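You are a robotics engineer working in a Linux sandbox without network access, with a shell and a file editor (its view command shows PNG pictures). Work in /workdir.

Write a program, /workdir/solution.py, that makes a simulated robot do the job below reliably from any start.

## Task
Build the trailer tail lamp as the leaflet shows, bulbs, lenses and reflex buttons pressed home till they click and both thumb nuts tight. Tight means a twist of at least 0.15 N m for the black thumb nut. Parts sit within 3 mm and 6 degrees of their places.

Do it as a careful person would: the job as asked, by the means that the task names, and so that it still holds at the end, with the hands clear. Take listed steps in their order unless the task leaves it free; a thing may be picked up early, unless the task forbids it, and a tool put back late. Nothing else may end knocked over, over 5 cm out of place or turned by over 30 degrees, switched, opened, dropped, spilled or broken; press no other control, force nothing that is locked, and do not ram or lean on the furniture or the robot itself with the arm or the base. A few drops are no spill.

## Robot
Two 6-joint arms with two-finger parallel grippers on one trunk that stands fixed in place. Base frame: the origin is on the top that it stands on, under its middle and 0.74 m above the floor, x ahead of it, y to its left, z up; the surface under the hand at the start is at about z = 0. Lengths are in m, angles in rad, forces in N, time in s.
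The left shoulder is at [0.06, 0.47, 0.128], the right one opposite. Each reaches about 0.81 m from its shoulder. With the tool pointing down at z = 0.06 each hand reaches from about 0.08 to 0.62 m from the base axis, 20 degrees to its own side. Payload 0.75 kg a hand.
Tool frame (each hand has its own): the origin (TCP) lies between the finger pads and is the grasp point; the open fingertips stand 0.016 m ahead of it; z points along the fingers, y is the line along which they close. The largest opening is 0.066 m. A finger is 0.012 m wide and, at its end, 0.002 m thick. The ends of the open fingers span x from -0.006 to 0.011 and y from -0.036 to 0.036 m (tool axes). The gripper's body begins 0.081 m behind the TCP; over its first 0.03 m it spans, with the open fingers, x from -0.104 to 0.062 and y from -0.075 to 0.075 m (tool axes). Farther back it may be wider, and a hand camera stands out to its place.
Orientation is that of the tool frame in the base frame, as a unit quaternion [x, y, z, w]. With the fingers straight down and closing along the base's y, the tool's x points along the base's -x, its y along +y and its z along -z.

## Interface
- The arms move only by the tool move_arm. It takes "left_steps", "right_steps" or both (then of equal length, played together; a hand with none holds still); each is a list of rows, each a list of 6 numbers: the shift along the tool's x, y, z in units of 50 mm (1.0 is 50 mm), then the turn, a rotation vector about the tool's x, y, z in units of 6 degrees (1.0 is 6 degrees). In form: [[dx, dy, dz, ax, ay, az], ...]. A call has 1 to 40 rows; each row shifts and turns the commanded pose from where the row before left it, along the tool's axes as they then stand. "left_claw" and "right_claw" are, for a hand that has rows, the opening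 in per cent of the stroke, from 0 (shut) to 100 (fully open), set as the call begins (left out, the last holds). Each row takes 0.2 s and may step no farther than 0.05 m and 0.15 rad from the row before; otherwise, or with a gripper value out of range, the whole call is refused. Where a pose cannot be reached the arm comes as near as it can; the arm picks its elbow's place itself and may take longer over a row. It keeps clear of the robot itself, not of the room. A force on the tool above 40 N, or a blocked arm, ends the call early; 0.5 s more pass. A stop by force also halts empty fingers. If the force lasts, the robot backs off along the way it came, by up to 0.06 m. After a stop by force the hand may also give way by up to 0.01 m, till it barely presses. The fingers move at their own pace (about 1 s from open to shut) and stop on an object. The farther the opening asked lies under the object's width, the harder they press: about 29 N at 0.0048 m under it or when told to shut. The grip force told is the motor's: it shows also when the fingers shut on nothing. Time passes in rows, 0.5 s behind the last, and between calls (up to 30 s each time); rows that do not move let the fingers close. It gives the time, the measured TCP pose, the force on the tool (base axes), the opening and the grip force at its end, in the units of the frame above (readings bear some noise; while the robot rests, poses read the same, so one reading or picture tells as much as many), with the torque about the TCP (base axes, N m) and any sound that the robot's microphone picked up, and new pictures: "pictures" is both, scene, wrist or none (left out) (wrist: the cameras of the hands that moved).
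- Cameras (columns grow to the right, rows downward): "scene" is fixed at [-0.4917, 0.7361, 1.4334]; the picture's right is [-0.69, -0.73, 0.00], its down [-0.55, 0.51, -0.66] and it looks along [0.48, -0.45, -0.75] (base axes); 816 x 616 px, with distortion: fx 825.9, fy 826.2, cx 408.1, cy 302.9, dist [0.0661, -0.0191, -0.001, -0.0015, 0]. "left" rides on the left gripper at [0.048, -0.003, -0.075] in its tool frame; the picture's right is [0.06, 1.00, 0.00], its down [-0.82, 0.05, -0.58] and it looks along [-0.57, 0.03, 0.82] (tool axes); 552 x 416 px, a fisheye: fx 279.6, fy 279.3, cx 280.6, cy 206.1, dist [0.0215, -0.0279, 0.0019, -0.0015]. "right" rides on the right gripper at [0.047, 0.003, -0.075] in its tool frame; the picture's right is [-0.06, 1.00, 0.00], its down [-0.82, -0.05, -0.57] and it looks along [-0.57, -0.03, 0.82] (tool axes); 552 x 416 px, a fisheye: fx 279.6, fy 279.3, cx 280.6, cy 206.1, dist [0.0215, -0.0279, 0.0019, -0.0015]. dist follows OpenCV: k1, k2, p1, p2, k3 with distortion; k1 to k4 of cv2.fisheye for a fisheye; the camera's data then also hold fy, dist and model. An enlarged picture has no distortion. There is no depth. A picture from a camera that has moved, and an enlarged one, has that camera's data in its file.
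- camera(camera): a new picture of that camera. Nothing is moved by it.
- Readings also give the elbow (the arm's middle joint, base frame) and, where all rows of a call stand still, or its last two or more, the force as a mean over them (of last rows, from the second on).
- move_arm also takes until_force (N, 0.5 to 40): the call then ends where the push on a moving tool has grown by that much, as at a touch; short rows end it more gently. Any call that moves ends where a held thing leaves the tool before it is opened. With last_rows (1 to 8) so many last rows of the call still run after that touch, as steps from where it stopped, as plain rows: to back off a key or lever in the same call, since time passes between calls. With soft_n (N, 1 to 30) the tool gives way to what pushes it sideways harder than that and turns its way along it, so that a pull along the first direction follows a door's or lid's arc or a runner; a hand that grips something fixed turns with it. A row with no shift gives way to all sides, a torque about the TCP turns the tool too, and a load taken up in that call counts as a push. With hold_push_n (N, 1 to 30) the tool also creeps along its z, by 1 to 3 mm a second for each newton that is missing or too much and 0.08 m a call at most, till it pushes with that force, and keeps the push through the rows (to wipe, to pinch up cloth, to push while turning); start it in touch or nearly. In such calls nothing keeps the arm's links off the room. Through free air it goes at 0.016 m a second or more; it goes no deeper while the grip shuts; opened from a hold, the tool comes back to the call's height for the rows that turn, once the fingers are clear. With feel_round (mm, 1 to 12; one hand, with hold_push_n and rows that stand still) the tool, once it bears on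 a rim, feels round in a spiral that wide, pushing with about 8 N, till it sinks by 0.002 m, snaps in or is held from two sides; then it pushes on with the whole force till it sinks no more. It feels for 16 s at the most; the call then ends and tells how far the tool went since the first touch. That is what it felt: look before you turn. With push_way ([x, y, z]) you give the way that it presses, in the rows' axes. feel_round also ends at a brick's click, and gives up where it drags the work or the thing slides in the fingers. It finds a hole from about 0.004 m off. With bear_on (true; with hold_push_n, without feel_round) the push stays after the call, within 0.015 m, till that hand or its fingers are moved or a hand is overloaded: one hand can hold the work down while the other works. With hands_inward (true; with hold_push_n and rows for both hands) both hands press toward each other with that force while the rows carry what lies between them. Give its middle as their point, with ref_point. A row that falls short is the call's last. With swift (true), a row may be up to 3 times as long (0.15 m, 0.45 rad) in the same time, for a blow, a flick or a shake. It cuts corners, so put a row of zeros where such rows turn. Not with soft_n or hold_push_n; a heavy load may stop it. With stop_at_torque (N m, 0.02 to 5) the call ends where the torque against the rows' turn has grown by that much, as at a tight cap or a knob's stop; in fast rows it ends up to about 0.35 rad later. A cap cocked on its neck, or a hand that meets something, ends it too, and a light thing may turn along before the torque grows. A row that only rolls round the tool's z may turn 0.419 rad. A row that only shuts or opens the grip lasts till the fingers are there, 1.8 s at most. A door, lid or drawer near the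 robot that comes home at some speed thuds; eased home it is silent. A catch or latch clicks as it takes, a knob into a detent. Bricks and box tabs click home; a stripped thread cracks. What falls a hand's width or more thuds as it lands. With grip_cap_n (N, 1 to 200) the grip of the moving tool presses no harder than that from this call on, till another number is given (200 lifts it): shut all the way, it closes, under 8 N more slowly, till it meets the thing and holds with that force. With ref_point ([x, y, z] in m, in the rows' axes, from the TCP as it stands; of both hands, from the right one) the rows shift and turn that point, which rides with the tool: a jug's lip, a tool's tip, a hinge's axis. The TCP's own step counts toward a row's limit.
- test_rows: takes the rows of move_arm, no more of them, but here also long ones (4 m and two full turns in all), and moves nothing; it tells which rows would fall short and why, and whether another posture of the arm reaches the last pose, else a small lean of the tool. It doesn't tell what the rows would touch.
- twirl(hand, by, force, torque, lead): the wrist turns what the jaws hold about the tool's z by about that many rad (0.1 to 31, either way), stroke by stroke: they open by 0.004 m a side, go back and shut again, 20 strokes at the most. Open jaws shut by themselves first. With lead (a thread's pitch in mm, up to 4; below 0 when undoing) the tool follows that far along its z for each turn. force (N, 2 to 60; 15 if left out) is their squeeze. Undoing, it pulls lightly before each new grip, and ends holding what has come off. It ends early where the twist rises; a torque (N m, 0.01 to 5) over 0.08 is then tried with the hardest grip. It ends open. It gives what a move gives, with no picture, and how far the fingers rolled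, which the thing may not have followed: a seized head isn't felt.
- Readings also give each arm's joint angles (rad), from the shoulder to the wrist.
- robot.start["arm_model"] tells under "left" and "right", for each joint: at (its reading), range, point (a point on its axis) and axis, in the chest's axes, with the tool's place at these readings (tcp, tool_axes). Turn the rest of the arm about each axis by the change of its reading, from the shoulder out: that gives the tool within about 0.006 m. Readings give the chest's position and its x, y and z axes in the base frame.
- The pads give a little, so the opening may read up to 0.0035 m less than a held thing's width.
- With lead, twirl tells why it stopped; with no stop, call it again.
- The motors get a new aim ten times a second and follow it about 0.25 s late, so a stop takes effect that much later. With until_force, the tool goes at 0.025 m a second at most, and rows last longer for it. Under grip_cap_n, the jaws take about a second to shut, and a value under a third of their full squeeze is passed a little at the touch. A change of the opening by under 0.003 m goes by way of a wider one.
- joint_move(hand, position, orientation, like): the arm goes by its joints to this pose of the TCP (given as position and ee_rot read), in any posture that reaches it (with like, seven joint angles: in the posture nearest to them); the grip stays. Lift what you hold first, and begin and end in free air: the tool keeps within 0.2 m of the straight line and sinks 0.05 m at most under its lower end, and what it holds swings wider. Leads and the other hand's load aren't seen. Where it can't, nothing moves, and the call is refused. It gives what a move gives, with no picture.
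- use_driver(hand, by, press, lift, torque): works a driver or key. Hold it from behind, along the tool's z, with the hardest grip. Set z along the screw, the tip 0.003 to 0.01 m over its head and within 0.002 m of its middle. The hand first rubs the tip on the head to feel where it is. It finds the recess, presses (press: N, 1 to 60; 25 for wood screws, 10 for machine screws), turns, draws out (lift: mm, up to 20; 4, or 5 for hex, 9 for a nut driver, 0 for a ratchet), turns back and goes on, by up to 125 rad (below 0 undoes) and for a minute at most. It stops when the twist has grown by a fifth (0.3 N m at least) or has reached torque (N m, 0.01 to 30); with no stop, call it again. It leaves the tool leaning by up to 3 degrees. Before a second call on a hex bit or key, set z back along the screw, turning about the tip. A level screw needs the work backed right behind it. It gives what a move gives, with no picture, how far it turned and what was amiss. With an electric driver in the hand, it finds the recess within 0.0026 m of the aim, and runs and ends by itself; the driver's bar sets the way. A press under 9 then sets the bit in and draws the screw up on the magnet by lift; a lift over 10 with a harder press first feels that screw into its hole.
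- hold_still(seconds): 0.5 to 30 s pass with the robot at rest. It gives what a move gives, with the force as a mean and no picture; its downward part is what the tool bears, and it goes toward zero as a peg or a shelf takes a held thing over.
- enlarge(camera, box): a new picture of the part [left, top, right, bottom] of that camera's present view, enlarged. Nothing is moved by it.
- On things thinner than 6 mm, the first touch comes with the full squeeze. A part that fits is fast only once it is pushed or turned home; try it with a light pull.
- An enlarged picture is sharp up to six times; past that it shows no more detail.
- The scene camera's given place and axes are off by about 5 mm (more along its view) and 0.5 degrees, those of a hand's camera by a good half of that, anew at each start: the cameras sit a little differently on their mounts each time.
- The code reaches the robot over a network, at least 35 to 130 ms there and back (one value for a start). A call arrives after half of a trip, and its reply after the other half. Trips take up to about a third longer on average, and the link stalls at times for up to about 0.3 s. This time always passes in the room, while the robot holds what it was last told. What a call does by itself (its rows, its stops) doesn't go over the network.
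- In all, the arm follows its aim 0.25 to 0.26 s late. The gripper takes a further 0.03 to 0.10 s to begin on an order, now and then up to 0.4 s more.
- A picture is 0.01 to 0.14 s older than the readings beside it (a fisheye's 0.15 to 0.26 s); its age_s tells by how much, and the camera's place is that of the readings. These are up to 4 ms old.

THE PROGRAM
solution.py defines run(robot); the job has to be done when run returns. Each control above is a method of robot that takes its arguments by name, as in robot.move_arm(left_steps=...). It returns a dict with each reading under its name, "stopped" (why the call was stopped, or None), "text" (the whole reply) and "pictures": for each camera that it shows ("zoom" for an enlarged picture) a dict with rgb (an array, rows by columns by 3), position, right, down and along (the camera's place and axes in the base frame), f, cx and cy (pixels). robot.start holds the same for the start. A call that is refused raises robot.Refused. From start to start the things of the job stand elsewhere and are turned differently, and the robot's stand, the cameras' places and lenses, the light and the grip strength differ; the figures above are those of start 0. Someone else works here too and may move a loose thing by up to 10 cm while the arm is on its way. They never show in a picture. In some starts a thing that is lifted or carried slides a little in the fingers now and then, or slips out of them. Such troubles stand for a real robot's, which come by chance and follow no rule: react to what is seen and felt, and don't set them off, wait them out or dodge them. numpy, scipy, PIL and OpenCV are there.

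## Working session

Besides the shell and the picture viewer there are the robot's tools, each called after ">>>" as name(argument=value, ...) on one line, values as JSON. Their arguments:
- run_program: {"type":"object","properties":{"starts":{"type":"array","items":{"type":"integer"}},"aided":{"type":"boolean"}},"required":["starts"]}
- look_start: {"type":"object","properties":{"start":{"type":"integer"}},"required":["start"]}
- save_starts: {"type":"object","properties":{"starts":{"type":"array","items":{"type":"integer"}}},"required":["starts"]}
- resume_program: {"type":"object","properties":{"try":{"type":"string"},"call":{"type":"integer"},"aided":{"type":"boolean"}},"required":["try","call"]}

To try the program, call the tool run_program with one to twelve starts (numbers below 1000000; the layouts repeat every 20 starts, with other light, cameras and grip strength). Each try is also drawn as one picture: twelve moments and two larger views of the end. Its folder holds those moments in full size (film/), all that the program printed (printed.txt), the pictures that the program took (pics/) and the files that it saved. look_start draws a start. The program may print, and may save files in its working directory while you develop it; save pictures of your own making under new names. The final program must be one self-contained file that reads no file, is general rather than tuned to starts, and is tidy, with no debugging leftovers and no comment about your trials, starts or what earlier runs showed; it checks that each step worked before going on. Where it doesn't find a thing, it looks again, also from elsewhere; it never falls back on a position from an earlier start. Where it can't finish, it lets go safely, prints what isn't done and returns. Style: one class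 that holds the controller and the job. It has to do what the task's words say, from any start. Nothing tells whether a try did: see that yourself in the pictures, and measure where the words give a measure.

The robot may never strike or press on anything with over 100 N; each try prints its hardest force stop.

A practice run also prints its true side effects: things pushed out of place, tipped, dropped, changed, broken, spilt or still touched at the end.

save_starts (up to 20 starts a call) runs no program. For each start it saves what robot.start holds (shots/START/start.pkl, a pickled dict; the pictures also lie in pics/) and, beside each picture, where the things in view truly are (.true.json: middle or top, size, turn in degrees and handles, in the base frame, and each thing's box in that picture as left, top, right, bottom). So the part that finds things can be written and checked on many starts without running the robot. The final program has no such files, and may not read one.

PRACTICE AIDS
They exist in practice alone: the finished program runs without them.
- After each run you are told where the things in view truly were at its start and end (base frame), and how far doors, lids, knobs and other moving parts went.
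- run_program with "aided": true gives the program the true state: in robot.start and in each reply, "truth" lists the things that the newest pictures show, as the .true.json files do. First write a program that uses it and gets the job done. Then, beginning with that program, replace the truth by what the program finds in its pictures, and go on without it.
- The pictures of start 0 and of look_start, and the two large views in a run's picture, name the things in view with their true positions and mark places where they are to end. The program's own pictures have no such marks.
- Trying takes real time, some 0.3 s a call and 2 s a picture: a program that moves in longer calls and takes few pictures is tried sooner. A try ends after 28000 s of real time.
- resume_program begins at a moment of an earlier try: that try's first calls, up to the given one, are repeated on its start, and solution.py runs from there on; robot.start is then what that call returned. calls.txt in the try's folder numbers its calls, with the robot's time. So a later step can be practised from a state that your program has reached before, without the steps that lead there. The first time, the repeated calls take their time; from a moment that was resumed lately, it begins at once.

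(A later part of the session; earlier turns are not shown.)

```bash
cd /workdir && cat src/40_eyes.py
```

```text
    # ------------------------------------------------------------------ pictures

    def told_camera(self, picture):
        axes = np.array([picture["right"], picture["down"], picture["along"]]).T
        return self.pose(Rotation.from_matrix(axes).as_matrix(), picture["position"])

    @staticmethod
    def project(view, points, camera=None):
        camera = view.camera if camera is None else camera
        x, y, z = np.moveaxis((np.asarray(points) - camera[:3, 3]) @ camera[:3, :3], -1, 0)
        if view.dist is None:
            scale = 1.0 / np.maximum(z, 1e-4)
        else:
            radius = np.hypot(x, y) + 1e-12
            angle = np.minimum(np.arctan2(radius, z), 1.4)
            scale = angle * np.polyval(np.r_[view.dist[::-1], 1.0], angle ** 2) / radius
        return np.stack([x * scale, y * scale], -1) * view.focus + view.middle

    def rays(self, view, pixels):
        """The directions, in the camera's frame, in which these pixels look."""
        flat = (np.asarray(pixels) - view.middle) / view.focus
        if view.dist is None:
            return self.unit(np.concatenate([flat, np.ones_like(flat[..., :1])], -1))
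        angles = np.linspace(0.0, 1.4, 200)
        radii = angles * np.polyval(np.r_[view.dist[::-1], 1.0], angles ** 2)
        angle = np.interp(np.linalg.norm(flat, axis=-1), radii, angles)[..., None]
        return np.concatenate([self.unit(flat) * np.sin(angle), np.cos(angle)], -1)

    @staticmethod
    def sample(image, pixels):
        shape = pixels.shape[:-1]
        flat = np.clip(pixels, -9.0, 2000.0).astype(np.float32).reshape(shape[0], -1, 2)
        return cv2.remap(image, flat, None, cv2.INTER_LINEAR).reshape(shape + image.shape[2:])

    def view_of(self, arm, picture):
        view = Record(
            arm=arm, rgb=picture["rgb"], focus=np.array([picture["f"], picture.get("fy", picture["f"])]),
            middle=np.array([picture["cx"], picture["cy"]]), opening=self.opening(arm),
            dist=np.array(picture["dist"]) if picture.get("model") == "fisheye" else None)
        q = self.invert(arm, self.told_camera(picture) @ np.linalg.inv(arm.mount), arm.q)
        view.q = arm.q if q is None else q
        view.camera = self.tool_at(arm, view.q) @ self.mount_of(arm)
        self.mask_fingers(view)
        self.develop(view)
        return view

    def look(self, arm, at=None, radius=0.035):
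        """A new picture: the whole view, or enlarged round a point of the work frame."""
        self.settle()
        if at is None:
            view = self.view_of(arm, self.call("camera", camera=arm.name)["pictures"][arm.name])
            arm.lens = view
            return view
        camera = self.tool_at(arm) @ self.mount_of(arm)
        size = np.array(arm.lens.rgb.shape[1::-1])
        half = np.clip(arm.lens.focus[0] * radius / np.linalg.norm(at - camera[:3, 3]), 40.0, 170.0)
        middle = np.clip(self.project(arm.lens, at, camera), half, size - half)
        box = [int(value) for value in np.r_[middle - half, middle + half]]
        return self.view_of(arm, self.call("enlarge", camera=arm.name, box=box)["pictures"]["zoom"])

    def look_at(self, arm, thing, radius):
        return self.look(arm) if thing.kind == "bezel" else self.look(arm, self.middle_of(thing), radius)

    def finger_edges(self, opening, side):
        """One finger's outline in the tool frame: inner edge, tip, outer edge."""
        corners = np.array([(-24.1, 6.3, -50.0), (-1.7, 0.0, 16.0), (8.5, 0.0, 16.0),
                            (8.5, 1.6, 16.0), (15.8, 17.5, -20.0)]) / 1000.0
        return (corners + (0.0, opening / 2, 0.0)) * (1, side, 1)

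    def mask_fingers(self, view):
        """Adds the masks of what the lens shows well, and of what the fingers leave free of that."""
        height, width = view.rgb.shape[:2]
        grid = np.stack(np.meshgrid(np.arange(0.5, width, 2), np.arange(0.5, height, 2)), -1)
        mount, rays = self.mount_of(view.arm), self.rays(view, grid)
        inside = rays[..., 2] > (0.56 if view.dist is not None else 0.0)
        rays, free = rays @ mount[:3, :3].T, inside.copy()
        for side in (1, -1):
            corners = self.finger_edges(view.opening, side) - mount[:3, 3]
            beyond = [side * rays @ self.unit(np.cross(corners[i + 1], corners[i])) < 0.012 for i in (0, 1, 3)]
            free &= ~(beyond[0] & ((beyond[1] & beyond[2]) | (rays[..., 0] < -0.64 * rays[..., 2])))
        free &= rays[..., 2] > 0.25
        view.free, view.inside = (cv2.resize(mask.astype(np.float32), (width, height)) for mask in (free, inside))

    def develop(self, view):
        """Adds the picture with its colours evened by those of the board or the mat."""
        pixels = view.rgb[::2, ::2][view.free[::2, ::2] > 0.5].astype(np.float32) + 1.0
        red, green, blue = pixels.T
        wood = (red > green * 1.04) & (red < green * 1.35) & (blue < green * 0.9) & (blue > green * 0.55)
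        mat = (green > red * 1.15) & (green > blue * 1.04) & (green > 40)

        def usual(ground):
            return np.median(ground[ground[:, 1] >= np.percentile(ground[:, 1], 40)], axis=0)
        if wood.sum() > max(0.15 * mat.sum(), 0.02 * len(pixels)):
            view.arm.gain = COLOURS["wood"] / usual(pixels[wood])
            if mat.mean() > 0.2 and view.dist is not None:
                self.mat_colours.append(view.arm.gain * usual(pixels[mat]))
        elif mat.mean() > 0.02:
            view.arm.gain = np.median(self.mat_colours, axis=0) / usual(pixels[mat])
        view.image = cv2.GaussianBlur((view.rgb * view.arm.gain).astype(np.float32), (0, 0), 0.7)

    def blank_out(self, view, things):
        """Takes what these things cover out of the view's free part."""
        covered = np.zeros(view.free.shape, np.uint8)
        for cloud in (cloud for thing in things for cloud in self.solids(thing)):
            cloud = cloud + 0.002 * self.unit(cloud - cloud.mean(axis=0))
            if ((cloud - view.camera[:3, 3]) @ view.camera[:3, 2]).min() > 0.01:
                cv2.fillConvexPoly(covered, cv2.convexHull(np.round(self.project(view, cloud)).astype(np.int32)), 1)
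        view.free = view.free * (1 - covered)

    # ------------------------------------------------------------------ fitting outlines

    def profiles(self, view, points, tangents, reach):
        """Pixels on lines across an outline, the lines' directions and the steps along them."""
        pixels = self.project(view, points)
        along = self.unit(self.project(view, points + 1e-4 * tangents) - pixels)
        across = along[:, ::-1] * (-1, 1)
        step = max(0.5, reach / 14)
        offsets = np.arange(-int(reach / step) - 4, int(reach / step) + 5) * step
        lines = pixels[:, None] + offsets[:, None] * across[:, None]
        strips = [self.sample(view.image, lines + k * along[:, None]) for k in (-1.0, 0.0, 1.0)]
        colours, span = sum(strips) / 3, max(1, round(1 / step))
        slopes = np.zeros_like(colours)
        slopes[:, span:-span] = colours[:, 2 * span:] - colours[:, :-2 * span]
        return Record(pixels=pixels, across=across, offsets=offsets, step=step, lines=lines,
                      colours=colours, slopes=slopes, askew=(strips[2] - strips[0]) * span * step)

    @staticmethod
    def response(profiles, contrasts):
        """The strength of the colour steps along each line: of the expected ones, or of any."""
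        if contrasts is None:
            across, along = (np.linalg.norm(slopes / np.sqrt(profiles.colours / 160 + 0.1), axis=2)
                             for slopes in (profiles.slopes, profiles.askew))
            return np.maximum(across - 1.5 * along, 0.0)
        along = np.maximum(np.einsum("ndc,nc->nd", profiles.slopes, contrasts), 0.0)
        return along ** 2 / (np.linalg.norm(profiles.slopes, axis=2) + 1e-6)

    @staticmethod
    def peaks(profiles, response, valid):
        """The offsets and strengths of the three strongest edges on each line."""
        tops = np.zeros_like(response)
        tops[:, 1:-1] = response[:, 1:-1] * ((response[:, 1:-1] >= response[:, :-2]) & valid[:, :-2]
                                             & (response[:, 1:-1] > response[:, 2:]) & valid[:, 2:])
        tops[:, :3] = tops[:, -3:] = 0.0
        rows = np.arange(len(tops))[:, None]
        best = np.clip(np.argsort(-tops, axis=1)[:, :3], 1, tops.shape[1] - 2)
        a, b, c = response[rows, best - 1], response[rows, best], response[rows, best + 1]
        fine = np.clip(0.5 * (a - c) / np.minimum(a - 2 * b + c, -1e-6), -0.5, 0.5)
        return profiles.offsets[best] + profiles.step * fine, tops[rows, best]

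    @staticmethod
    def match(offsets, strengths, expected, width):
        """Each line's likely edge near the expected offset, and the belief in it."""
        weights = (np.minimum(strengths / 8.0, 6.0) ** 2 * (strengths > 4.0)
                   * np.exp(-0.5 * ((offsets - expected[:, None]) / width) ** 2))
        total = weights.sum(axis=1)
        return (weights * offsets).sum(axis=1) / (total + 1e-12), total / (total + 0.5)

    def pixel_slopes(self, view, points, profiles, pivot):
        """How far each point moves across its outline as the points shift, and turn about a pivot."""
        shifts = np.stack([((self.project(view, points + 1e-5 * e) - profiles.pixels) * profiles.across).sum(1)
                           for e in np.eye(3)], 1) / 1e-5
        return np.hstack([shifts, np.cross(points - pivot, shifts)])

    def track(self, view, outline, reaches, doubt, mask):
        """Moves the view's camera till a known outline lies on the picture's edges."""
        first, prior = view.camera, np.linalg.inv(doubt)
        for reach in reaches:
            points, tangents, contrasts = outline(view.camera[:3, 3])
            profiles = self.profiles(view, points, tangents, reach)
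            valid = self.sample(mask, profiles.lines) > 0.99
            seen = valid[:, valid.shape[1] // 2]
            offsets, strengths = self.peaks(profiles, self.response(profiles, contrasts), valid)
            slopes = -self.pixel_slopes(view, points, profiles, view.camera[:3, 3])
            step, moved = np.zeros(6), self.difference(view.camera, first)
            for width in reach * np.array([0.6, 0.4, 0.3, 0.2]):
                edges, beliefs = self.match(offsets, strengths, slopes @ step, width)
                weights = beliefs * seen / (2 * width) ** 2
                information = slopes.T @ (weights[:, None] * slopes)
                step = np.linalg.solve(information + prior, slopes.T @ (weights * edges) - prior @ moved)
            view.camera = self.nudged(view.camera, step)
        count = (beliefs * seen).sum()
        return Record(share=count / max(seen.sum(), 1), count=count, information=information)

    def add_sighting(self, arm, q, camera, information, floor):
        floor = np.repeat(floor, 3)
        values, vectors = np.linalg.eigh(np.outer(floor, floor) * information / 4)
        root = np.sqrt(np.abs(values) / (1 + np.abs(values)))[:, None] * vectors.T / floor
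        arm.sightings.append(Record(q=q, camera=camera, root=root, slope=None))
        self.calibrate(arm)

    def contrast(self, left, right):
        return self.unit(np.subtract(COLOURS[right], COLOURS[left]))

    def housing_outline(self, eye, board=False):
        """The edges of the housing that show from a place, with their colour steps."""
        pieces = []

        def add(points, tangents, inner, outer):
            pieces.append(np.hstack(np.broadcast_arrays(points, tangents, self.contrast(inner, outer))))

        def box(x0, x1, y0, y1, z, inner, outer, spacing, rounding=0.0, sides=range(4)):
            corners = np.array([(x0, y0, z), (x1, y0, z), (x1, y1, z), (x0, y1, z)])
            for side in sides:
                a, b = corners[side], corners[(side + 1) % 4]
                along = self.unit(b - a)
                out = np.array([along[1], -along[0], 0.0])
                points = np.linspace(a, b, int(np.linalg.norm(b - a) / spacing) + 2)[1:-1]
                if rounding:
                    if (eye - a) @ out > 0:
                        continue
                    points = points - rounding * (out + UP)
                    points += rounding * self.unit(np.cross(along, eye - points))
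                add(points, along, inner, outer)

        def ring(middle, radius, inner, outer, far):
            angles = np.arange(24) * np.pi / 12
            out = np.c_[np.cos(angles), np.sin(angles), np.zeros(24)]
            out = out[far * out @ (eye - middle) < -0.002]
            add(middle + radius * out, np.cross(UP, out), inner, outer)

        filled = {thing.slot for thing in self.things}
        for colour, (x, y) in SOCKETS.items():
            box(-0.0297, -0.0181, y - 0.0221, y + 0.0221, APRON[3], colour, "grey", 0.0025)
            if ("bowl", colour) not in filled:
                ring(np.array([x, y, 0.0477]), 0.0103, colour, "black", 1)
                ring(np.array([x, y, 0.0477]), 0.0075, "hole", colour, -1)
        for side, (x, y) in SEATS.items():
            if ("button", side) not in filled:
                ring(np.array([x, y, 0.024]), 0.0101, "black", "grey", 1)
        box(-0.0642, 0.062, -0.1419, 0.1419, APRON[3], "grey", "wood", 0.007, 0.0051, [3])
        box(-0.0642, -0.019, -0.1419, 0.1419, APRON[3], "grey", "wood", 0.004, 0.0051, [0, 2])
        box(-0.0089, 0.0572, -0.1361, 0.1361, 0.0326, "black", "wood", 0.007, 0.0032, [1])
        box(-0.0089, 0.0572, -0.1361, 0.1361, 0.0326, "black", "grey", 0.007, 0.0032, [3])
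        if board:
            box(BOARD[0], BOARD[1], -BOARD[2], BOARD[2], BOARD[3], "wood", "mat", 0.011, 0.001)
        return np.split(np.vstack(pieces), 3, axis=1)

    def bezel_outline(self, eye):
        """The edges of the bezel's upper face; each is given with the way out of the metal."""
        pieces = []

        def arc(y, radius, outward, keep):
            out = self.circle(1.0, 0.0, 2 * int(4 + 700 * radius))
            points = radius * out + (0.0, y, 0.004)
            pieces.append(np.hstack([points, outward * out])[keep(points)])

        for y in (-0.072, 0.0, 0.072):
            arc(y, 0.030, 1, lambda points: np.abs(points[:, 0]) > 0.014)
            arc(y, 0.0248, -1, lambda points: points[:, 2] > 0)
        for side in (1, -1):
            arc(0.12 * side, 0.0125, 1, lambda points: np.abs(points[:, 1]) > 0.12)
            arc(0.12 * side, 0.0036, -1, lambda points: points[:, 2] > 0)
            for y in (0.031, 0.036, 0.041, 0.103, 0.109, 0.115):
                pieces.append([(0.0125 * x, y * side, 0.004, x, 0.0, 0.0) for x in (1, -1)])
        points, out = np.split(np.vstack(pieces), 2, axis=1)
        wall = ((self.unit(eye - points) * out).sum(axis=1) > 0.15) & (np.abs(points[:, 1]) < 0.11)
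        return np.vstack([points, points[wall] - 0.004 * UP]), np.cross(UP, np.vstack([out, out[wall]])), None

    def leaflet_outline(self, eye):
        """The lower edge of the leaflet and the lower ends of its sides."""
        corners = np.array([(z * LEAFLET[2], side * LEAFLET[1], z) for side, z in ((-1, 0.15), (-1, 0), (1, 0), (1, 0.15))])
        pieces = [np.hstack(np.broadcast_arrays(np.linspace(a, b, count)[1:-1], self.unit(a - b),
                                                self.contrast("white", "mat")))
                  for a, b, count in zip(corners, corners[1:], (30, 50, 30))]
        return np.split(np.vstack(pieces), 3, axis=1)

    def sight_housing(self, view):
        """Measures the view's camera against housing and board, and recalibrates the arm with it."""
        arm, first = view.arm, view.camera
        doubt = self.doubt(arm, view.q)
        widest = 3.0 * view.focus[0] * (np.sqrt(np.diag(doubt)[:3].max()) / first[2, 3]
                                        + np.sqrt(np.diag(doubt)[3:].max()))
        finest = 2.5 if view.dist is not None else 4.0
        reaches = [reach for reach in (30, 30, 20, 12, 8, 5) if finest < reach < 1.5 * widest] + [finest] * 2
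        fit = self.track(view, lambda eye: self.housing_outline(eye, True), reaches, 4 * doubt, view.free)
        good = fit.share > 0.7 and fit.count > 40
        if good:
            self.add_sighting(arm, view.q, view.camera, fit.information, (0.0003, 0.001))
        view.camera = self.tool_at(arm, view.q) @ self.mount_of(arm)
        return good

    def sight_fingers(self, view):
        """Measures how the camera sits on the hand, from a picture of the fully open fingers."""
        def outline(eye):
            pieces = []
            for side in (1, -1):
                corners = self.finger_edges(0.066, side)
                for i, count in ((0, 30), (1, 14), (3, 30)):
                    points = np.linspace(corners[i], corners[i + 1], count + 2)[1:-1]
                    along = self.unit(corners[i + 1] - corners[i])
                    pieces.append(np.hstack(np.broadcast_arrays(points, along, -side * self.unit(np.ones(3)))))
            return np.split(np.vstack(pieces), 3, axis=1)

        arm, camera = view.arm, view.camera
        view.camera = self.mount_of(arm)
        doubt = np.diag([0.004 ** 2] * 3 + [0.003 ** 2] * 3)
        fit = self.track(view, outline, (50, 40, 30, 20, 12, 8, 5, 3, 3), doubt, view.inside)
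        measured, view.camera = view.camera, camera
        if fit.share > 0.85:
            self.add_sighting(arm, None, measured, fit.information, (0.0001, 0.002))
        return fit.share > 0.85

    def from_above(self, view, image, xs, ys, z):
        """An image of the view, drawn as seen from above on a level; rows go with x, columns with y."""
        pixels = self.project(view, np.stack(np.broadcast_arrays(xs[:, None], ys, z), -1))
        return self.sample(image, pixels), self.sample(view.free, pixels)

    def spot_housing(self, view):
        """The housing's likely pose in the frame that the view's camera is given in."""
        cell, best = 0.005, (0.0, None)
        xs, ys = (middle + np.arange(-0.55, 0.6, cell) for middle in view.camera[:2, 3])
        colours, free = self.from_above(view, view.image, xs, ys, 0.02)
        red, green, blue = np.moveaxis(colours + 8.0, -1, 0)
        warm = np.clip(((red - blue) / green - 0.17) / 0.12, -1, 1)
        cold = (warm < 0) * (green < 1.15 * red + 10)
        features = (np.dstack([warm, cold * np.clip((green - 95) / 25, -1, 1)]) * free[..., None]).astype(np.float32)
        grid = np.stack(np.meshgrid(*[np.arange(-36, 37) * cell] * 2, indexing="ij"), -1)
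        for yaw in np.radians(np.arange(-180, 180, 6)):
            x, y = np.moveaxis(grid @ self.turn(yaw * UP)[:2, :2], -1, 0)
            inner = (np.abs(x) < APRON[1]) & (np.abs(y) < APRON[2])
            outer = (np.abs(x) < APRON[1] + 0.03) & (np.abs(y) < APRON[2] + 0.03)
            template = np.dstack([outer - 2.0 * inner, inner * np.sign(BLOCK[0] - x)]).astype(np.float32)
            scores = cv2.matchTemplate(features, template, cv2.TM_CCORR) / np.abs(template).sum()
            _, score, _, (column, row) = cv2.minMaxLoc(scores)
            if score > best[0]:
                best = score, self.pose(self.turn(yaw * UP), (xs[row + 36], ys[column + 36], 0.0))
        return best
```

```bash
cd /workdir && cat src/50_parts.py src/60_world.py
```

```text
    # ------------------------------------------------------------------ the round parts

    @staticmethod
    def circle(radius, height, count):
        angles = (np.arange(count) + 0.5) * 2 * np.pi / count
        return np.c_[radius * np.cos(angles), radius * np.sin(angles), np.full(count, height)]

    def make_shape(self, kind):
        section = np.array([corner[:2] for corner in SECTIONS[kind]]) / 1000.0
        faces = np.roll(section, -1, axis=0) - section
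        solid = np.zeros((600, 300), np.uint8)
        cv2.fillPoly(solid, [np.round(section * 1e4).astype(np.int32) + (0, 50)], 1)
        rings = [corner + share * face for corner, face in zip(section, faces)
                 for share in np.arange(0.0, 1.0, 0.006 / max(face[1], 0.006))]
        return Record(
            section=section, faces=faces, normals=self.unit(faces[:, ::-1] * (1, -1)), outlines={},
            paints=[corner[2] for corner in SECTIONS[kind]], solid=cv2.erode(solid, np.ones((5, 5))),
            middle=UP * section[:, 1].max() / 2, points=np.vstack([self.circle(*ring, 20) for ring in rings]))

    def trace(self, shape, eye):
        """The outline and the painted faces of a shape that show from an eye in its xz plane."""
        def shown(points):
            way = points[:, None] + np.arange(0.001, 0.05, 0.001)[:, None] * self.unit(eye - points)[:, None]
            rows = np.clip(way[..., 2] * 1e4 + 50, 0, 599).astype(int)
            columns = np.clip(np.hypot(way[..., 0], way[..., 1]) * 1e4, 0, 299).astype(int)
            return ~shape.solid[rows, columns].any(axis=1)

        def facing(face, ring):
            out = self.unit(ring * (1, 1, 0)) * shape.normals[face, 0] + UP * shape.normals[face, 1]
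            return (out * self.unit(eye - ring)).sum(axis=1)

        lines, spots, paints = [], [], []
        for k, (corner, face) in enumerate(zip(shape.section, shape.faces)):
            if corner[0] > 0:
                ring = self.circle(*corner, 2 * int(6 + 800 * corner[0]))
                before, after = facing(k - 1, ring) > 0, facing(k, ring) > 0
                drawn = (before ^ after) | (before & (shape.paints[k] != shape.paints[k - 1]))
                lines.append(np.hstack([ring, self.unit(np.cross(UP, ring))])[drawn])
            if face[1] > 0.002:
                slope = shape.normals[k, 1] / shape.normals[k, 0]
                cosine = (corner[0] - slope * (eye[2] - corner[1])) / eye[0]
                for sine in np.sqrt(max(1 - cosine ** 2, 0.0)) * np.array([1, -1]) * (abs(cosine) < 0.97):
                    if sine:
                        ends = np.array([corner, corner + face]) @ [[cosine, sine, 0], [0, 0, 1]]
                        points = np.linspace(*ends, int(face[1] / 0.0025) + 3)[1:-1]
                        lines.append(np.hstack(np.broadcast_arrays(points, self.unit(ends[1] - ends[0]))))
            for share in (0.35, 0.65):
                radius, height = corner + share * face
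                ring = self.circle(radius, height, int(3e5 * radius * np.linalg.norm(face)) + 1)
                spots.append(ring[facing(k, ring) > 0.35])
                paints += [shape.paints[k]] * len(spots[-1])
        lines, spots = np.vstack(lines), np.vstack(spots)
        lines, clear = lines[shown(lines[:, :3])], shown(spots)
        return Record(points=lines[:, :3], tangents=lines[:, 3:], spots=spots[clear], paints=np.array(paints)[clear])

    def outline_of(self, kind, pose, eye):
        """What shows of a thing from a place, in the work frame."""
        shape = self.shapes[kind]
        if kind not in SECTIONS:
            points, tangents, contrasts = shape.outline((eye - pose[:3, 3]) @ pose[:3, :3])
            return Record(points=self.apply(pose, points), tangents=tangents @ pose[:3, :3].T, contrasts=contrasts)
        x, y, z = (eye - pose[:3, 3]) @ pose[:3, :3] - shape.middle
        key = min(max(round(np.arctan2(np.hypot(x, y), z) / 0.035), 1), 89), round(np.log(x * x + y * y + z * z) * 2)
        if key not in shape.outlines:
            way = np.array([np.sin(0.035 * key[0]), 0.0, np.cos(0.035 * key[0])])
            shape.outlines[key] = self.trace(shape, shape.middle + np.exp(key[1] / 4) * way)
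        traced, rotation = shape.outlines[key], (pose[:3, :3] @ self.turn(np.arctan2(y, x) * UP)).T
        return Record(points=traced.points @ rotation + pose[:3, 3], tangents=traced.tangents @ rotation,
                      spots=traced.spots @ rotation + pose[:3, 3], paints=traced.paints, contrasts=None)

    def middle_of(self, thing):
        return self.apply(thing.pose, self.shapes[thing.kind].middle)

    def twin(self, thing, shift):
        return Record(kind=thing.kind, colour=thing.colour, pose=self.shifted(thing.pose, shift))

    @staticmethod
    def tints(colours):
        """How far each colour is red, orange, white and black, from 0 to 1."""
        red, green, blue = np.moveaxis(colours + 6.0, -1, 0)

        def over(value, low, high):
            return np.clip((value - low) / (high - low), 0.0, 1.0)
        spread = np.maximum(np.abs(red - blue), np.abs(red - green)) / green
        redness = over(red / green, 1.35, 1.7)
        yellowness = over((green - blue) / (np.abs(red - blue) + 1.0), 0.15, 0.3)
        return {"red": redness * (1 - yellowness),
                "orange": over(red / blue, 2.0, 2.6) * over(red / green, 1.2, 1.35) * yellowness,
                "white": over(green, 105, 135) * over(spread, 0.26, 0.16) * over(green / red, 1.17, 1.1),
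                "black": over(green, 85, 65) * over(spread, 0.33, 0.2) * over(green / red, 1.3, 1.2)}

    @staticmethod
    def prior(shifts, turns, axes=np.eye(3)):
        """The inverse covariance of a pose that is unsure by so much along and about these axes."""
        both = np.kron(np.eye(2), axes)
        return both @ np.diag(np.r_[shifts, turns] ** -2.0) @ both.T

    def fit(self, thing, views, widths, prior):
        """Moves a part till its outline lies on the edges in these views, and scores it.

        The widths (m) say how far to look in each round. The prior is the inverse covariance of the
        shift of its middle and of its turn. Each view may slip a little against the others.
        """
        shape, first = self.shapes[thing.kind], None
        count = 6 + 2 * len(views)
        stiffness, moved = np.eye(count) / (0.0005 if len(views) > 1 else 1e-6) ** 2, np.zeros(count)
        stiffness[:6, :6] = prior
        for width in widths:
            middle, rows = self.middle_of(thing), []
            for number, view in enumerate(views):
                eye, slip = view.camera[:3, 3], moved[6 + 2 * number:8 + 2 * number]
                sideways = np.linalg.svd((middle - eye)[None])[2][1:] if first is None else first[number].sideways
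                scale = view.focus[0] / np.linalg.norm(middle - eye)
                outline = self.outline_of(thing.kind, self.shifted(thing.pose, slip @ sideways), eye)
                reach = max(width * scale, 2.0)
                profiles = self.profiles(view, outline.points, outline.tangents, reach)
                valid = self.sample(view.free, profiles.lines) > 0.99
                response = self.response(profiles, outline.contrasts)
                slopes = np.zeros((len(valid), count))
                slopes[:, :6] = self.pixel_slopes(view, outline.points, profiles, middle)
                slopes[:, 6 + 2 * number:8 + 2 * number] = slopes[:, :3] @ sideways.T
                rows.append(Record(peaks=self.peaks(profiles, response, valid), slopes=slopes, reach=reach,
                                   seen=valid[:, valid.shape[1] // 2], sideways=sideways, outline=outline,
                                   across=profiles.across))
            first, step = first or rows, np.zeros(count)
            for narrowing in (0.6, 0.4, 0.3):
                normal, pull = stiffness.copy(), -stiffness @ moved
                for row in rows:
                    edges, row.beliefs = self.match(*row.peaks, row.slopes @ step, narrowing * row.reach)
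                    weights = row.beliefs * row.seen / (1.5 * narrowing * row.reach) ** 2
                    normal += row.slopes.T @ (weights[:, None] * row.slopes)
                    pull += row.slopes.T @ (weights * edges)
                step = np.linalg.solve(normal, pull)
            moved += step
            rotation = self.turn(step[3:6]) @ thing.pose[:3, :3]
            thing.pose = self.pose(rotation, middle + step[:3] - rotation @ shape.middle)
        thing.edges = np.mean([self.edge_share(row, step) for row in rows])
        thing.paint = self.paint_share(thing, views, [row.outline for row in rows]) if thing.kind in SECTIONS else 1.0
        thing.score = thing.edges * min(1.0, 0.3 + thing.paint)
        return thing

    @staticmethod
    def edge_share(row, step):
        """The share of an outline that lies on edges, counting every direction of it alike."""
        offsets, strengths = row.peaks
        close = np.exp(-0.5 * ((offsets - (row.slopes @ step)[:, None]) / (0.4 * row.reach)) ** 2)
        found = (close * strengths ** 2 / (strengths ** 2 + 5.0 ** 2)).max(axis=1)
        angles = np.arctan2(*row.across.T)
        weights = row.seen * np.cos(angles - np.arange(8)[:, None] * np.pi / 8) ** 12
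        shares = (weights @ found + 0.5 * found @ row.seen / max(row.seen.sum(), 1)) / (weights.sum(axis=1) + 0.5)
        return np.sort(shares)[:5].mean() * min(1.0, row.seen.sum() / min(0.4 * len(found), 60))

    def paint_share(self, thing, views, outlines):
        """The share of a part's faces that has the right colour; a mirror has none of its own."""
        shares = []
        for view, outline in zip(views, outlines):
            pixels = self.project(view, outline.spots)[:, None]
            tints, free = self.tints(self.sample(view.image, pixels)[:, 0]), self.sample(view.free, pixels)[:, 0] > 0.99
            if thing.kind == "bowl":
                shares += list(1 - sum(tints.values())[free & (outline.paints != "rim")] / 2)
                continue
            for paint, colour in (("tint", thing.colour), ("black", "black")):
                shares += list(tints[colour][free & (outline.paints == paint)])
        return np.mean(shares) if shares else 0.0

    def edge_fields(self, view, point):
        """The edges round a point, by their direction, in a square picture of a pixel for each mm."""
        way = point - view.camera[:3, 3]
        axes = np.linalg.svd(way[None])[2][1:]
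        steps = (np.arange(240) - 119.0) * 0.0005
        pixels = self.project(view, point + steps[:, None, None] * axes[0] + steps[:, None] * axes[1])
        scale = view.focus[0] / np.linalg.norm(way) / 2000
        image = cv2.GaussianBlur(view.image, (0, 0), 0.4 * scale) if scale > 1.5 else view.image
        tones = 25 * np.sqrt(self.sample(image, pixels) + 16)
        free = cv2.erode((self.sample(view.free, pixels) > 0.99).astype(np.float32), np.ones((5, 5)))
        down, right = (cv2.Sobel(tones, -1, k, 1 - k) / 8 for k in (0, 1))
        twice = ((down + 1j * right) ** 2).sum(axis=2) / min(scale, 1.0)
        strength = np.abs(twice) / (np.abs(twice) + 14.0) * free
        fields = np.stack([strength * (0.5 + 0.5 * np.cos(np.angle(twice) - k * np.pi / 4)) ** 2
                           for k in range(8)], axis=2).astype(np.float32)
        fields = cv2.GaussianBlur(cv2.dilate(fields, np.ones((3, 3))), (0, 0), 1.5)[1::2, 1::2]
        fields += 0.3 * (1 - free[1::2, 1::2, None])
        return Record(fields=fields, axes=axes * 1000, eye=view.camera[:3, 3], way=way)

    def guesses(self, kind, point, patches, spread, levels, count):
        """The poses of a part near a point whose outlines meet the most edges, the upright one first."""
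        shape, steps = self.shapes[kind], np.arange(-spread, spread + 0.001, 0.002)
        shifts = np.array(list(itertools.product(steps, steps, levels)))
        offsets = [np.round(shifts @ patch.axes.T).astype(int) @ (960, 8) for patch in patches]
        found = []
        for tilt in np.radians(np.arange(0, 181, 15)):
            for bearing in np.linspace(0, 2 * np.pi, int(24 * np.sin(tilt)) + 1, endpoint=False):
                rotation = self.turn(tilt * np.array([np.cos(bearing), np.sin(bearing), 0.0]))
                middle = np.r_[point[:2], -((shape.points - shape.middle) @ rotation[2]).min()]
                pose, scores = self.pose(rotation, middle - rotation @ shape.middle), 0.0
                for patch, offset in zip(patches, offsets):
                    outline = self.outline_of(kind, self.shifted(pose, np.mean(levels) * UP), patch.eye)
                    rays = outline.points - patch.eye
                    flat = (rays * (patch.way @ patch.way / (rays @ patch.way))[:, None]
                            - np.mean(levels) * UP) @ patch.axes.T
                    across = (outline.tangents @ patch.axes.T) @ (1j, -1)
                    cells = (np.round(flat).astype(int) + 59) @ (960, 8)
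                    cells += np.round(np.angle(across) * 8 / np.pi).astype(int) % 8
                    scores = scores + patch.fields.take(cells[:, None] + offset, mode="clip").mean(axis=0)
                found.append((scores.max() + 9 * (tilt == 0), self.shifted(pose, shifts[scores.argmax()])))
        return [pose for _, pose in sorted(found, key=lambda guess: -guess[0])[:count]]

    def identify(self, point, views, sorts, spread, count):
        """The best fit near a point among parts of these sorts, each a (kind, colour)."""
        ground = self.height(self.relief([]), point + np.vstack([self.circle(r, 0.0, 12) for r in (0.008, 0.022)]))
        levels = np.arange(ground.min(), min(ground.max(), 0.05) + 0.001, 0.0045)
        levels = levels if len(levels) else np.zeros(1)
        point = np.r_[point[:2], levels.mean() + 0.014]
        patches = [self.edge_fields(view, point) for view in views]
        prior, fits = self.prior((0.008, 0.008, 0.003), [0.25] * 3), []
        for kind, colour in sorts:
            for pose in self.guesses(kind, point, patches, spread, levels, count):
                thing = Record(kind=kind, colour=colour, pose=pose, slot=None)
                fits.append(self.fit(thing, views, WIDTHS, prior))
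        return max(fits, key=lambda thing: thing.score)

    # ------------------------------------------------------------------ maps of the table

    @staticmethod
    def block(x0, x1, y0, y1, top, foot=0.0):
        return np.array(list(itertools.product((x0, x1), (y0, y1), (foot, top))))

    def drum(self, x, y, radius, top, foot=0.0):
        return np.vstack([self.circle(radius, z, 20) for z in (foot, top)]) + (x, y, 0.0)

    def solids(self, thing):
        """A thing as a few clouds of points, each standing for its convex hull."""
        if thing.kind == "housing":
            clouds = [self.block(x0, x1, -half, half, top) for x0, x1, half, top in (APRON, BLOCK)]
            clouds += [self.drum(*place, *size) for place in SOCKETS.values()
                       for size in ((0.021, 0.039), (0.0103, 0.048))]
            clouds += [self.drum(*place, 0.003, 0.055) for place in STUDS.values()]
            clouds += [self.drum(*place, 0.0101, 0.024) for place in SEATS.values()]
        elif thing.kind == "bezel":
            clouds = [self.drum(0.0, y, 0.030, 0.004) for y in (-0.072, 0.0, 0.072)]
            clouds += [self.block(-0.0125, 0.0125, y, y + 0.038, 0.004) for y in np.arange(-0.133, 0.1, 0.038)]
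        else:
            clouds = [self.shapes[thing.kind].points]
        return [self.apply(thing.pose, cloud) for cloud in clouds]

    def relief(self, things, board=BOARD[3]):
        """A map of the heights of the table with its fixtures and these things."""
        clouds = [self.drum(*cup, 0.021) for cup in CUPS]
        clouds += [self.block(-0.147, -0.103, y - 0.005, y + 0.005, 0.021) for y in (-0.036, 0.036)]
        clouds += [self.apply(self.stand(self.arms[0]), self.drum(*drum)) for drum in TRUNK]
        clouds += [self.drum(*self.shoulder(arm)[:2] - (0.06, 0.0), 0.11, 0.15) for arm in self.arms]
        clouds += [cloud for thing in [self.housing] + things for cloud in self.solids(thing)]
        layers = [(board, self.block(BOARD[0], BOARD[1], -BOARD[2], BOARD[2], 0.0))]
        for cloud in clouds:
            levels = np.arange(cloud[:, 2].max(), cloud[:, 2].min(), -0.006)[:9]
            layers += [(level, cloud[cloud[:, 2] > level - 0.0061]) for level in levels]
        relief = np.zeros(CELLS, np.float32)
        for level, cloud in sorted(layers, key=lambda layer: layer[0]):
            hull = cv2.convexHull(np.round((cloud[:, :2] - CORNER) / CELL).astype(np.int32)[:, ::-1].copy())
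            cv2.fillConvexPoly(relief, hull, float(level))
        x, y, _ = np.moveaxis(self.apply(np.linalg.inv(self.leaflet.pose), self.grid(0.0)), -1, 0)
        leaflet = np.minimum(x / LEAFLET[2] + 0.008, 0.27) * (x > 0) * (np.abs(y) < LEAFLET[1] + 0.005)
        return np.maximum(relief, leaflet, dtype="f")

    @staticmethod
    def grid(height):
        x, y = (corner + CELL * np.arange(count) for corner, count in zip(CORNER, CELLS))
        return np.stack(np.broadcast_arrays(x[:, None], y, height), -1)

    @staticmethod
    def height(relief, points):
        cells = np.clip(np.round((points[..., :2] - CORNER) / CELL).astype(int), 0, np.subtract(CELLS, 1))
        return relief[cells[..., 0], cells[..., 1]]

    @staticmethod
    def widened(relief, margin):
        size = 2 * round(margin / CELL) + 1
        return cv2.dilate(relief, cv2.getStructuringElement(cv2.MORPH_ELLIPSE, (size, size)))

    def clutter(self, things):
        """A map of the heights of all that is known to show edges: things, lettering, the board's rim."""
        board = (self.height(self.relief([]), self.grid(0.0)) > 0.005).astype(np.float32)
        plain = self.relief(things, 0.0)
        rim = (self.widened(board, 0.002) + self.widened(-board, 0.002)) * 0.011
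        x, y, _ = np.moveaxis(self.grid(0.0), -1, 0)
        lettering = 0.011 * (x > -0.188) * (x < -0.168) * (np.abs(y) < 0.05)
        return self.widened(np.maximum(np.maximum(plain, rim), lettering, dtype="f"), 0.002)

    def chart(self, views, clutter):
        """Maps of how red, orange, white, black and rich in edges the table is, beside the clutter."""
        level, sums, total = 0.022, 0.0, 1e-9
        grid = self.grid(level)
        for view in views:
            eye, hidden = view.camera[:3, 3], np.zeros(CELLS, bool)
            for z in np.r_[0.002:0.06:0.004, 0.06:eye[2] - 0.02:0.012]:
                scale = (eye[2] - z) / (eye[2] - level)
                shift = (eye[:2] - CORNER) / CELL * (1 - scale)
                warp = np.array([(scale, 0.0, shift[1]), (0.0, scale, shift[0])])
                hidden |= cv2.warpAffine(clutter, warp, CELLS[::-1], flags=cv2.WARP_INVERSE_MAP) > z
            tones = 25 * np.sqrt(view.image + 16)
            slope = np.sqrt(sum(cv2.Sobel(tones, -1, k, 1 - k) ** 2 for k in (0, 1)).sum(axis=2)) / 8
            layers = np.dstack(list(self.tints(view.image).values()) + [np.clip(slope / 6 - 0.7, 0, 1)])
            pixels = self.project(view, grid)
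            free = self.sample(cv2.erode(view.free, np.ones((5, 5))), pixels) > 0.99
            weight = free * ((eye[2] - level) / np.linalg.norm(grid - eye, axis=2)) ** 8 * np.where(hidden, 0.0, 1.0)
            sums = sums + weight[..., None] * self.sample(cv2.GaussianBlur(layers, (0, 0), 0.8), pixels)
            total = total + weight + 0.2 * free * hidden * ((eye[2] - level) / np.linalg.norm(grid - eye, axis=2)) ** 8
        maps = (sums / (total[..., None] + 0.005)).astype(np.float32)
        return dict(zip(("red", "orange", "white", "black", "edges"), np.moveaxis(maps, -1, 0)))

    def best_views(self, views, point, count):
        """The views that show the surroundings of a point best."""
        def worth(view):
            ring = np.vstack([self.circle(0.02, z, 8) for z in (-0.01, 0.015)]) + point
            way = view.camera[:3, 3] - point
            return self.sample(view.free, self.project(view, ring)[None]).mean() ** 3 * way[2] / (way @ way) ** 1.5
        ranked = sorted(views, key=worth, reverse=True)
        return [view for view in ranked[:count] if worth(view) >= 0.2 * worth(ranked[0])]

    def find_parts(self, views, clutter):
        """Adds the round parts that these views plainly show, and returns the doubtful places."""
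        maps, leads, doubtful = self.chart(views, clutter), [], []
        for name, plan in maps.items():
            plan = maps[name] = cv2.GaussianBlur(plan, (0, 0), 4.5 if name == "edges" else 3.0)
            tops = (plan == self.widened(plan, 0.016)) & (plan > (0.35 if name == "edges" else 0.2))
            tops &= self.within_reach(self.grid(0.0))
            leads += zip(plan[tops] + (name != "edges"), self.grid(0.02)[tops])
        for _, point in sorted(leads, key=lambda lead: -lead[0])[:40]:
            if any(self.covers(thing, point) for thing in self.things) or any(
                    np.linalg.norm(point - other) < 0.008 for other, _ in doubtful):
                continue
            near = point + np.vstack([self.circle(radius, 0.0, 8) for radius in (0.005, 0.018)])
            likely = [(kind, colour) for kind, colour in SORTS
                      if colour is None or self.height(maps[colour], near).max() > 0.04]
            thing = self.identify(point, self.best_views(views, point, 3), likely, 0.014, 4)
            if thing.score < (0.5 if (thing.kind, thing.colour) in self.missing() else 0.68):
                doubtful.append((point, thing))
            elif not any(self.covers(other, self.middle_of(thing)) for other in self.things):
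                self.things.append(thing)
        return sorted((thing for _, thing in doubtful), key=lambda thing: -thing.score)

    def find_on_housing(self, views):
        """The places on the housing where a missing part may have fallen, the likeliest first."""
        sorts, guesses = [sort for sort in self.missing() if sort in SORTS], []
        for x, y in itertools.product(np.linspace(-0.06, 0.06, 5), np.linspace(-0.14, 0.14, 11) if sorts else []):
            point = self.apply(self.housing.pose, (x, y, 0.035))
            guess = self.identify(point, self.best_views(views, point, 3), sorts, 0.014, 3)
            if not any(self.covers(thing, self.middle_of(guess)) for thing in self.things):
                guesses.append(guess)
        return sorted(guesses, key=lambda guess: -guess.score)

    def within_reach(self, points):
        """Whether these points lie on the part of the table that the arms can work on."""
        x, y, _ = np.moveaxis(self.apply(np.linalg.inv(self.stand(self.arms[0])), points), -1, 0)
        distance = np.hypot(x - 0.06, np.abs(y) - 0.47)
        return (x > 0.06) & (np.abs(y) < 0.58) & (points[..., 0] < 0.32) & (distance > 0.15) & (distance < 0.68)

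    def covers(self, thing, point):
        return thing.kind in SECTIONS and (np.linalg.norm((point - self.middle_of(thing))[:2])
                                           < self.shapes[thing.kind].section[:, 0].max() + 0.009)

    def find_bezel(self, views):
        """The bezel, wherever these views show it, or None."""
        clutter = self.clutter([thing for thing in self.things if thing.slot and thing.kind == "lens"])
        edges, best = self.chart(views, clutter)["edges"], (0.0, None)
        points = self.bezel_outline(UP)[0]
        for yaw in np.radians(np.arange(-90, 90, 3)):
            rotation, template = self.turn(yaw * UP), np.zeros((141, 141), np.float32)
            template[tuple((np.round(points @ rotation.T / CELL).astype(int)[:, :2] + 70).T)] = 1.0
            scores = cv2.filter2D(edges, -1, template - cv2.GaussianBlur(template, (0, 0), 3.0))
            _, score, _, (column, row) = cv2.minMaxLoc(scores)
            if score > best[0]:
                best = score, self.pose(rotation, self.grid(0.0)[row, column])
        if best[1] is None:
            return None
        views = self.best_views(views, best[1][:3, 3], 4)
        prior = self.prior([0.01] * 3, [0.1] * 3)
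        fits = [self.fit(Record(kind="bezel", colour=None, slot=None, pose=self.shifted(best[1], z * UP)),
                         views, (0.006, 0.004, 0.003, 0.002, 0.001, 0.001), prior) for z in (0.009, 0.021, 0.037)]
        thing = max(fits, key=lambda fit: fit.score)
        return thing if thing.score > 0.5 else None
```

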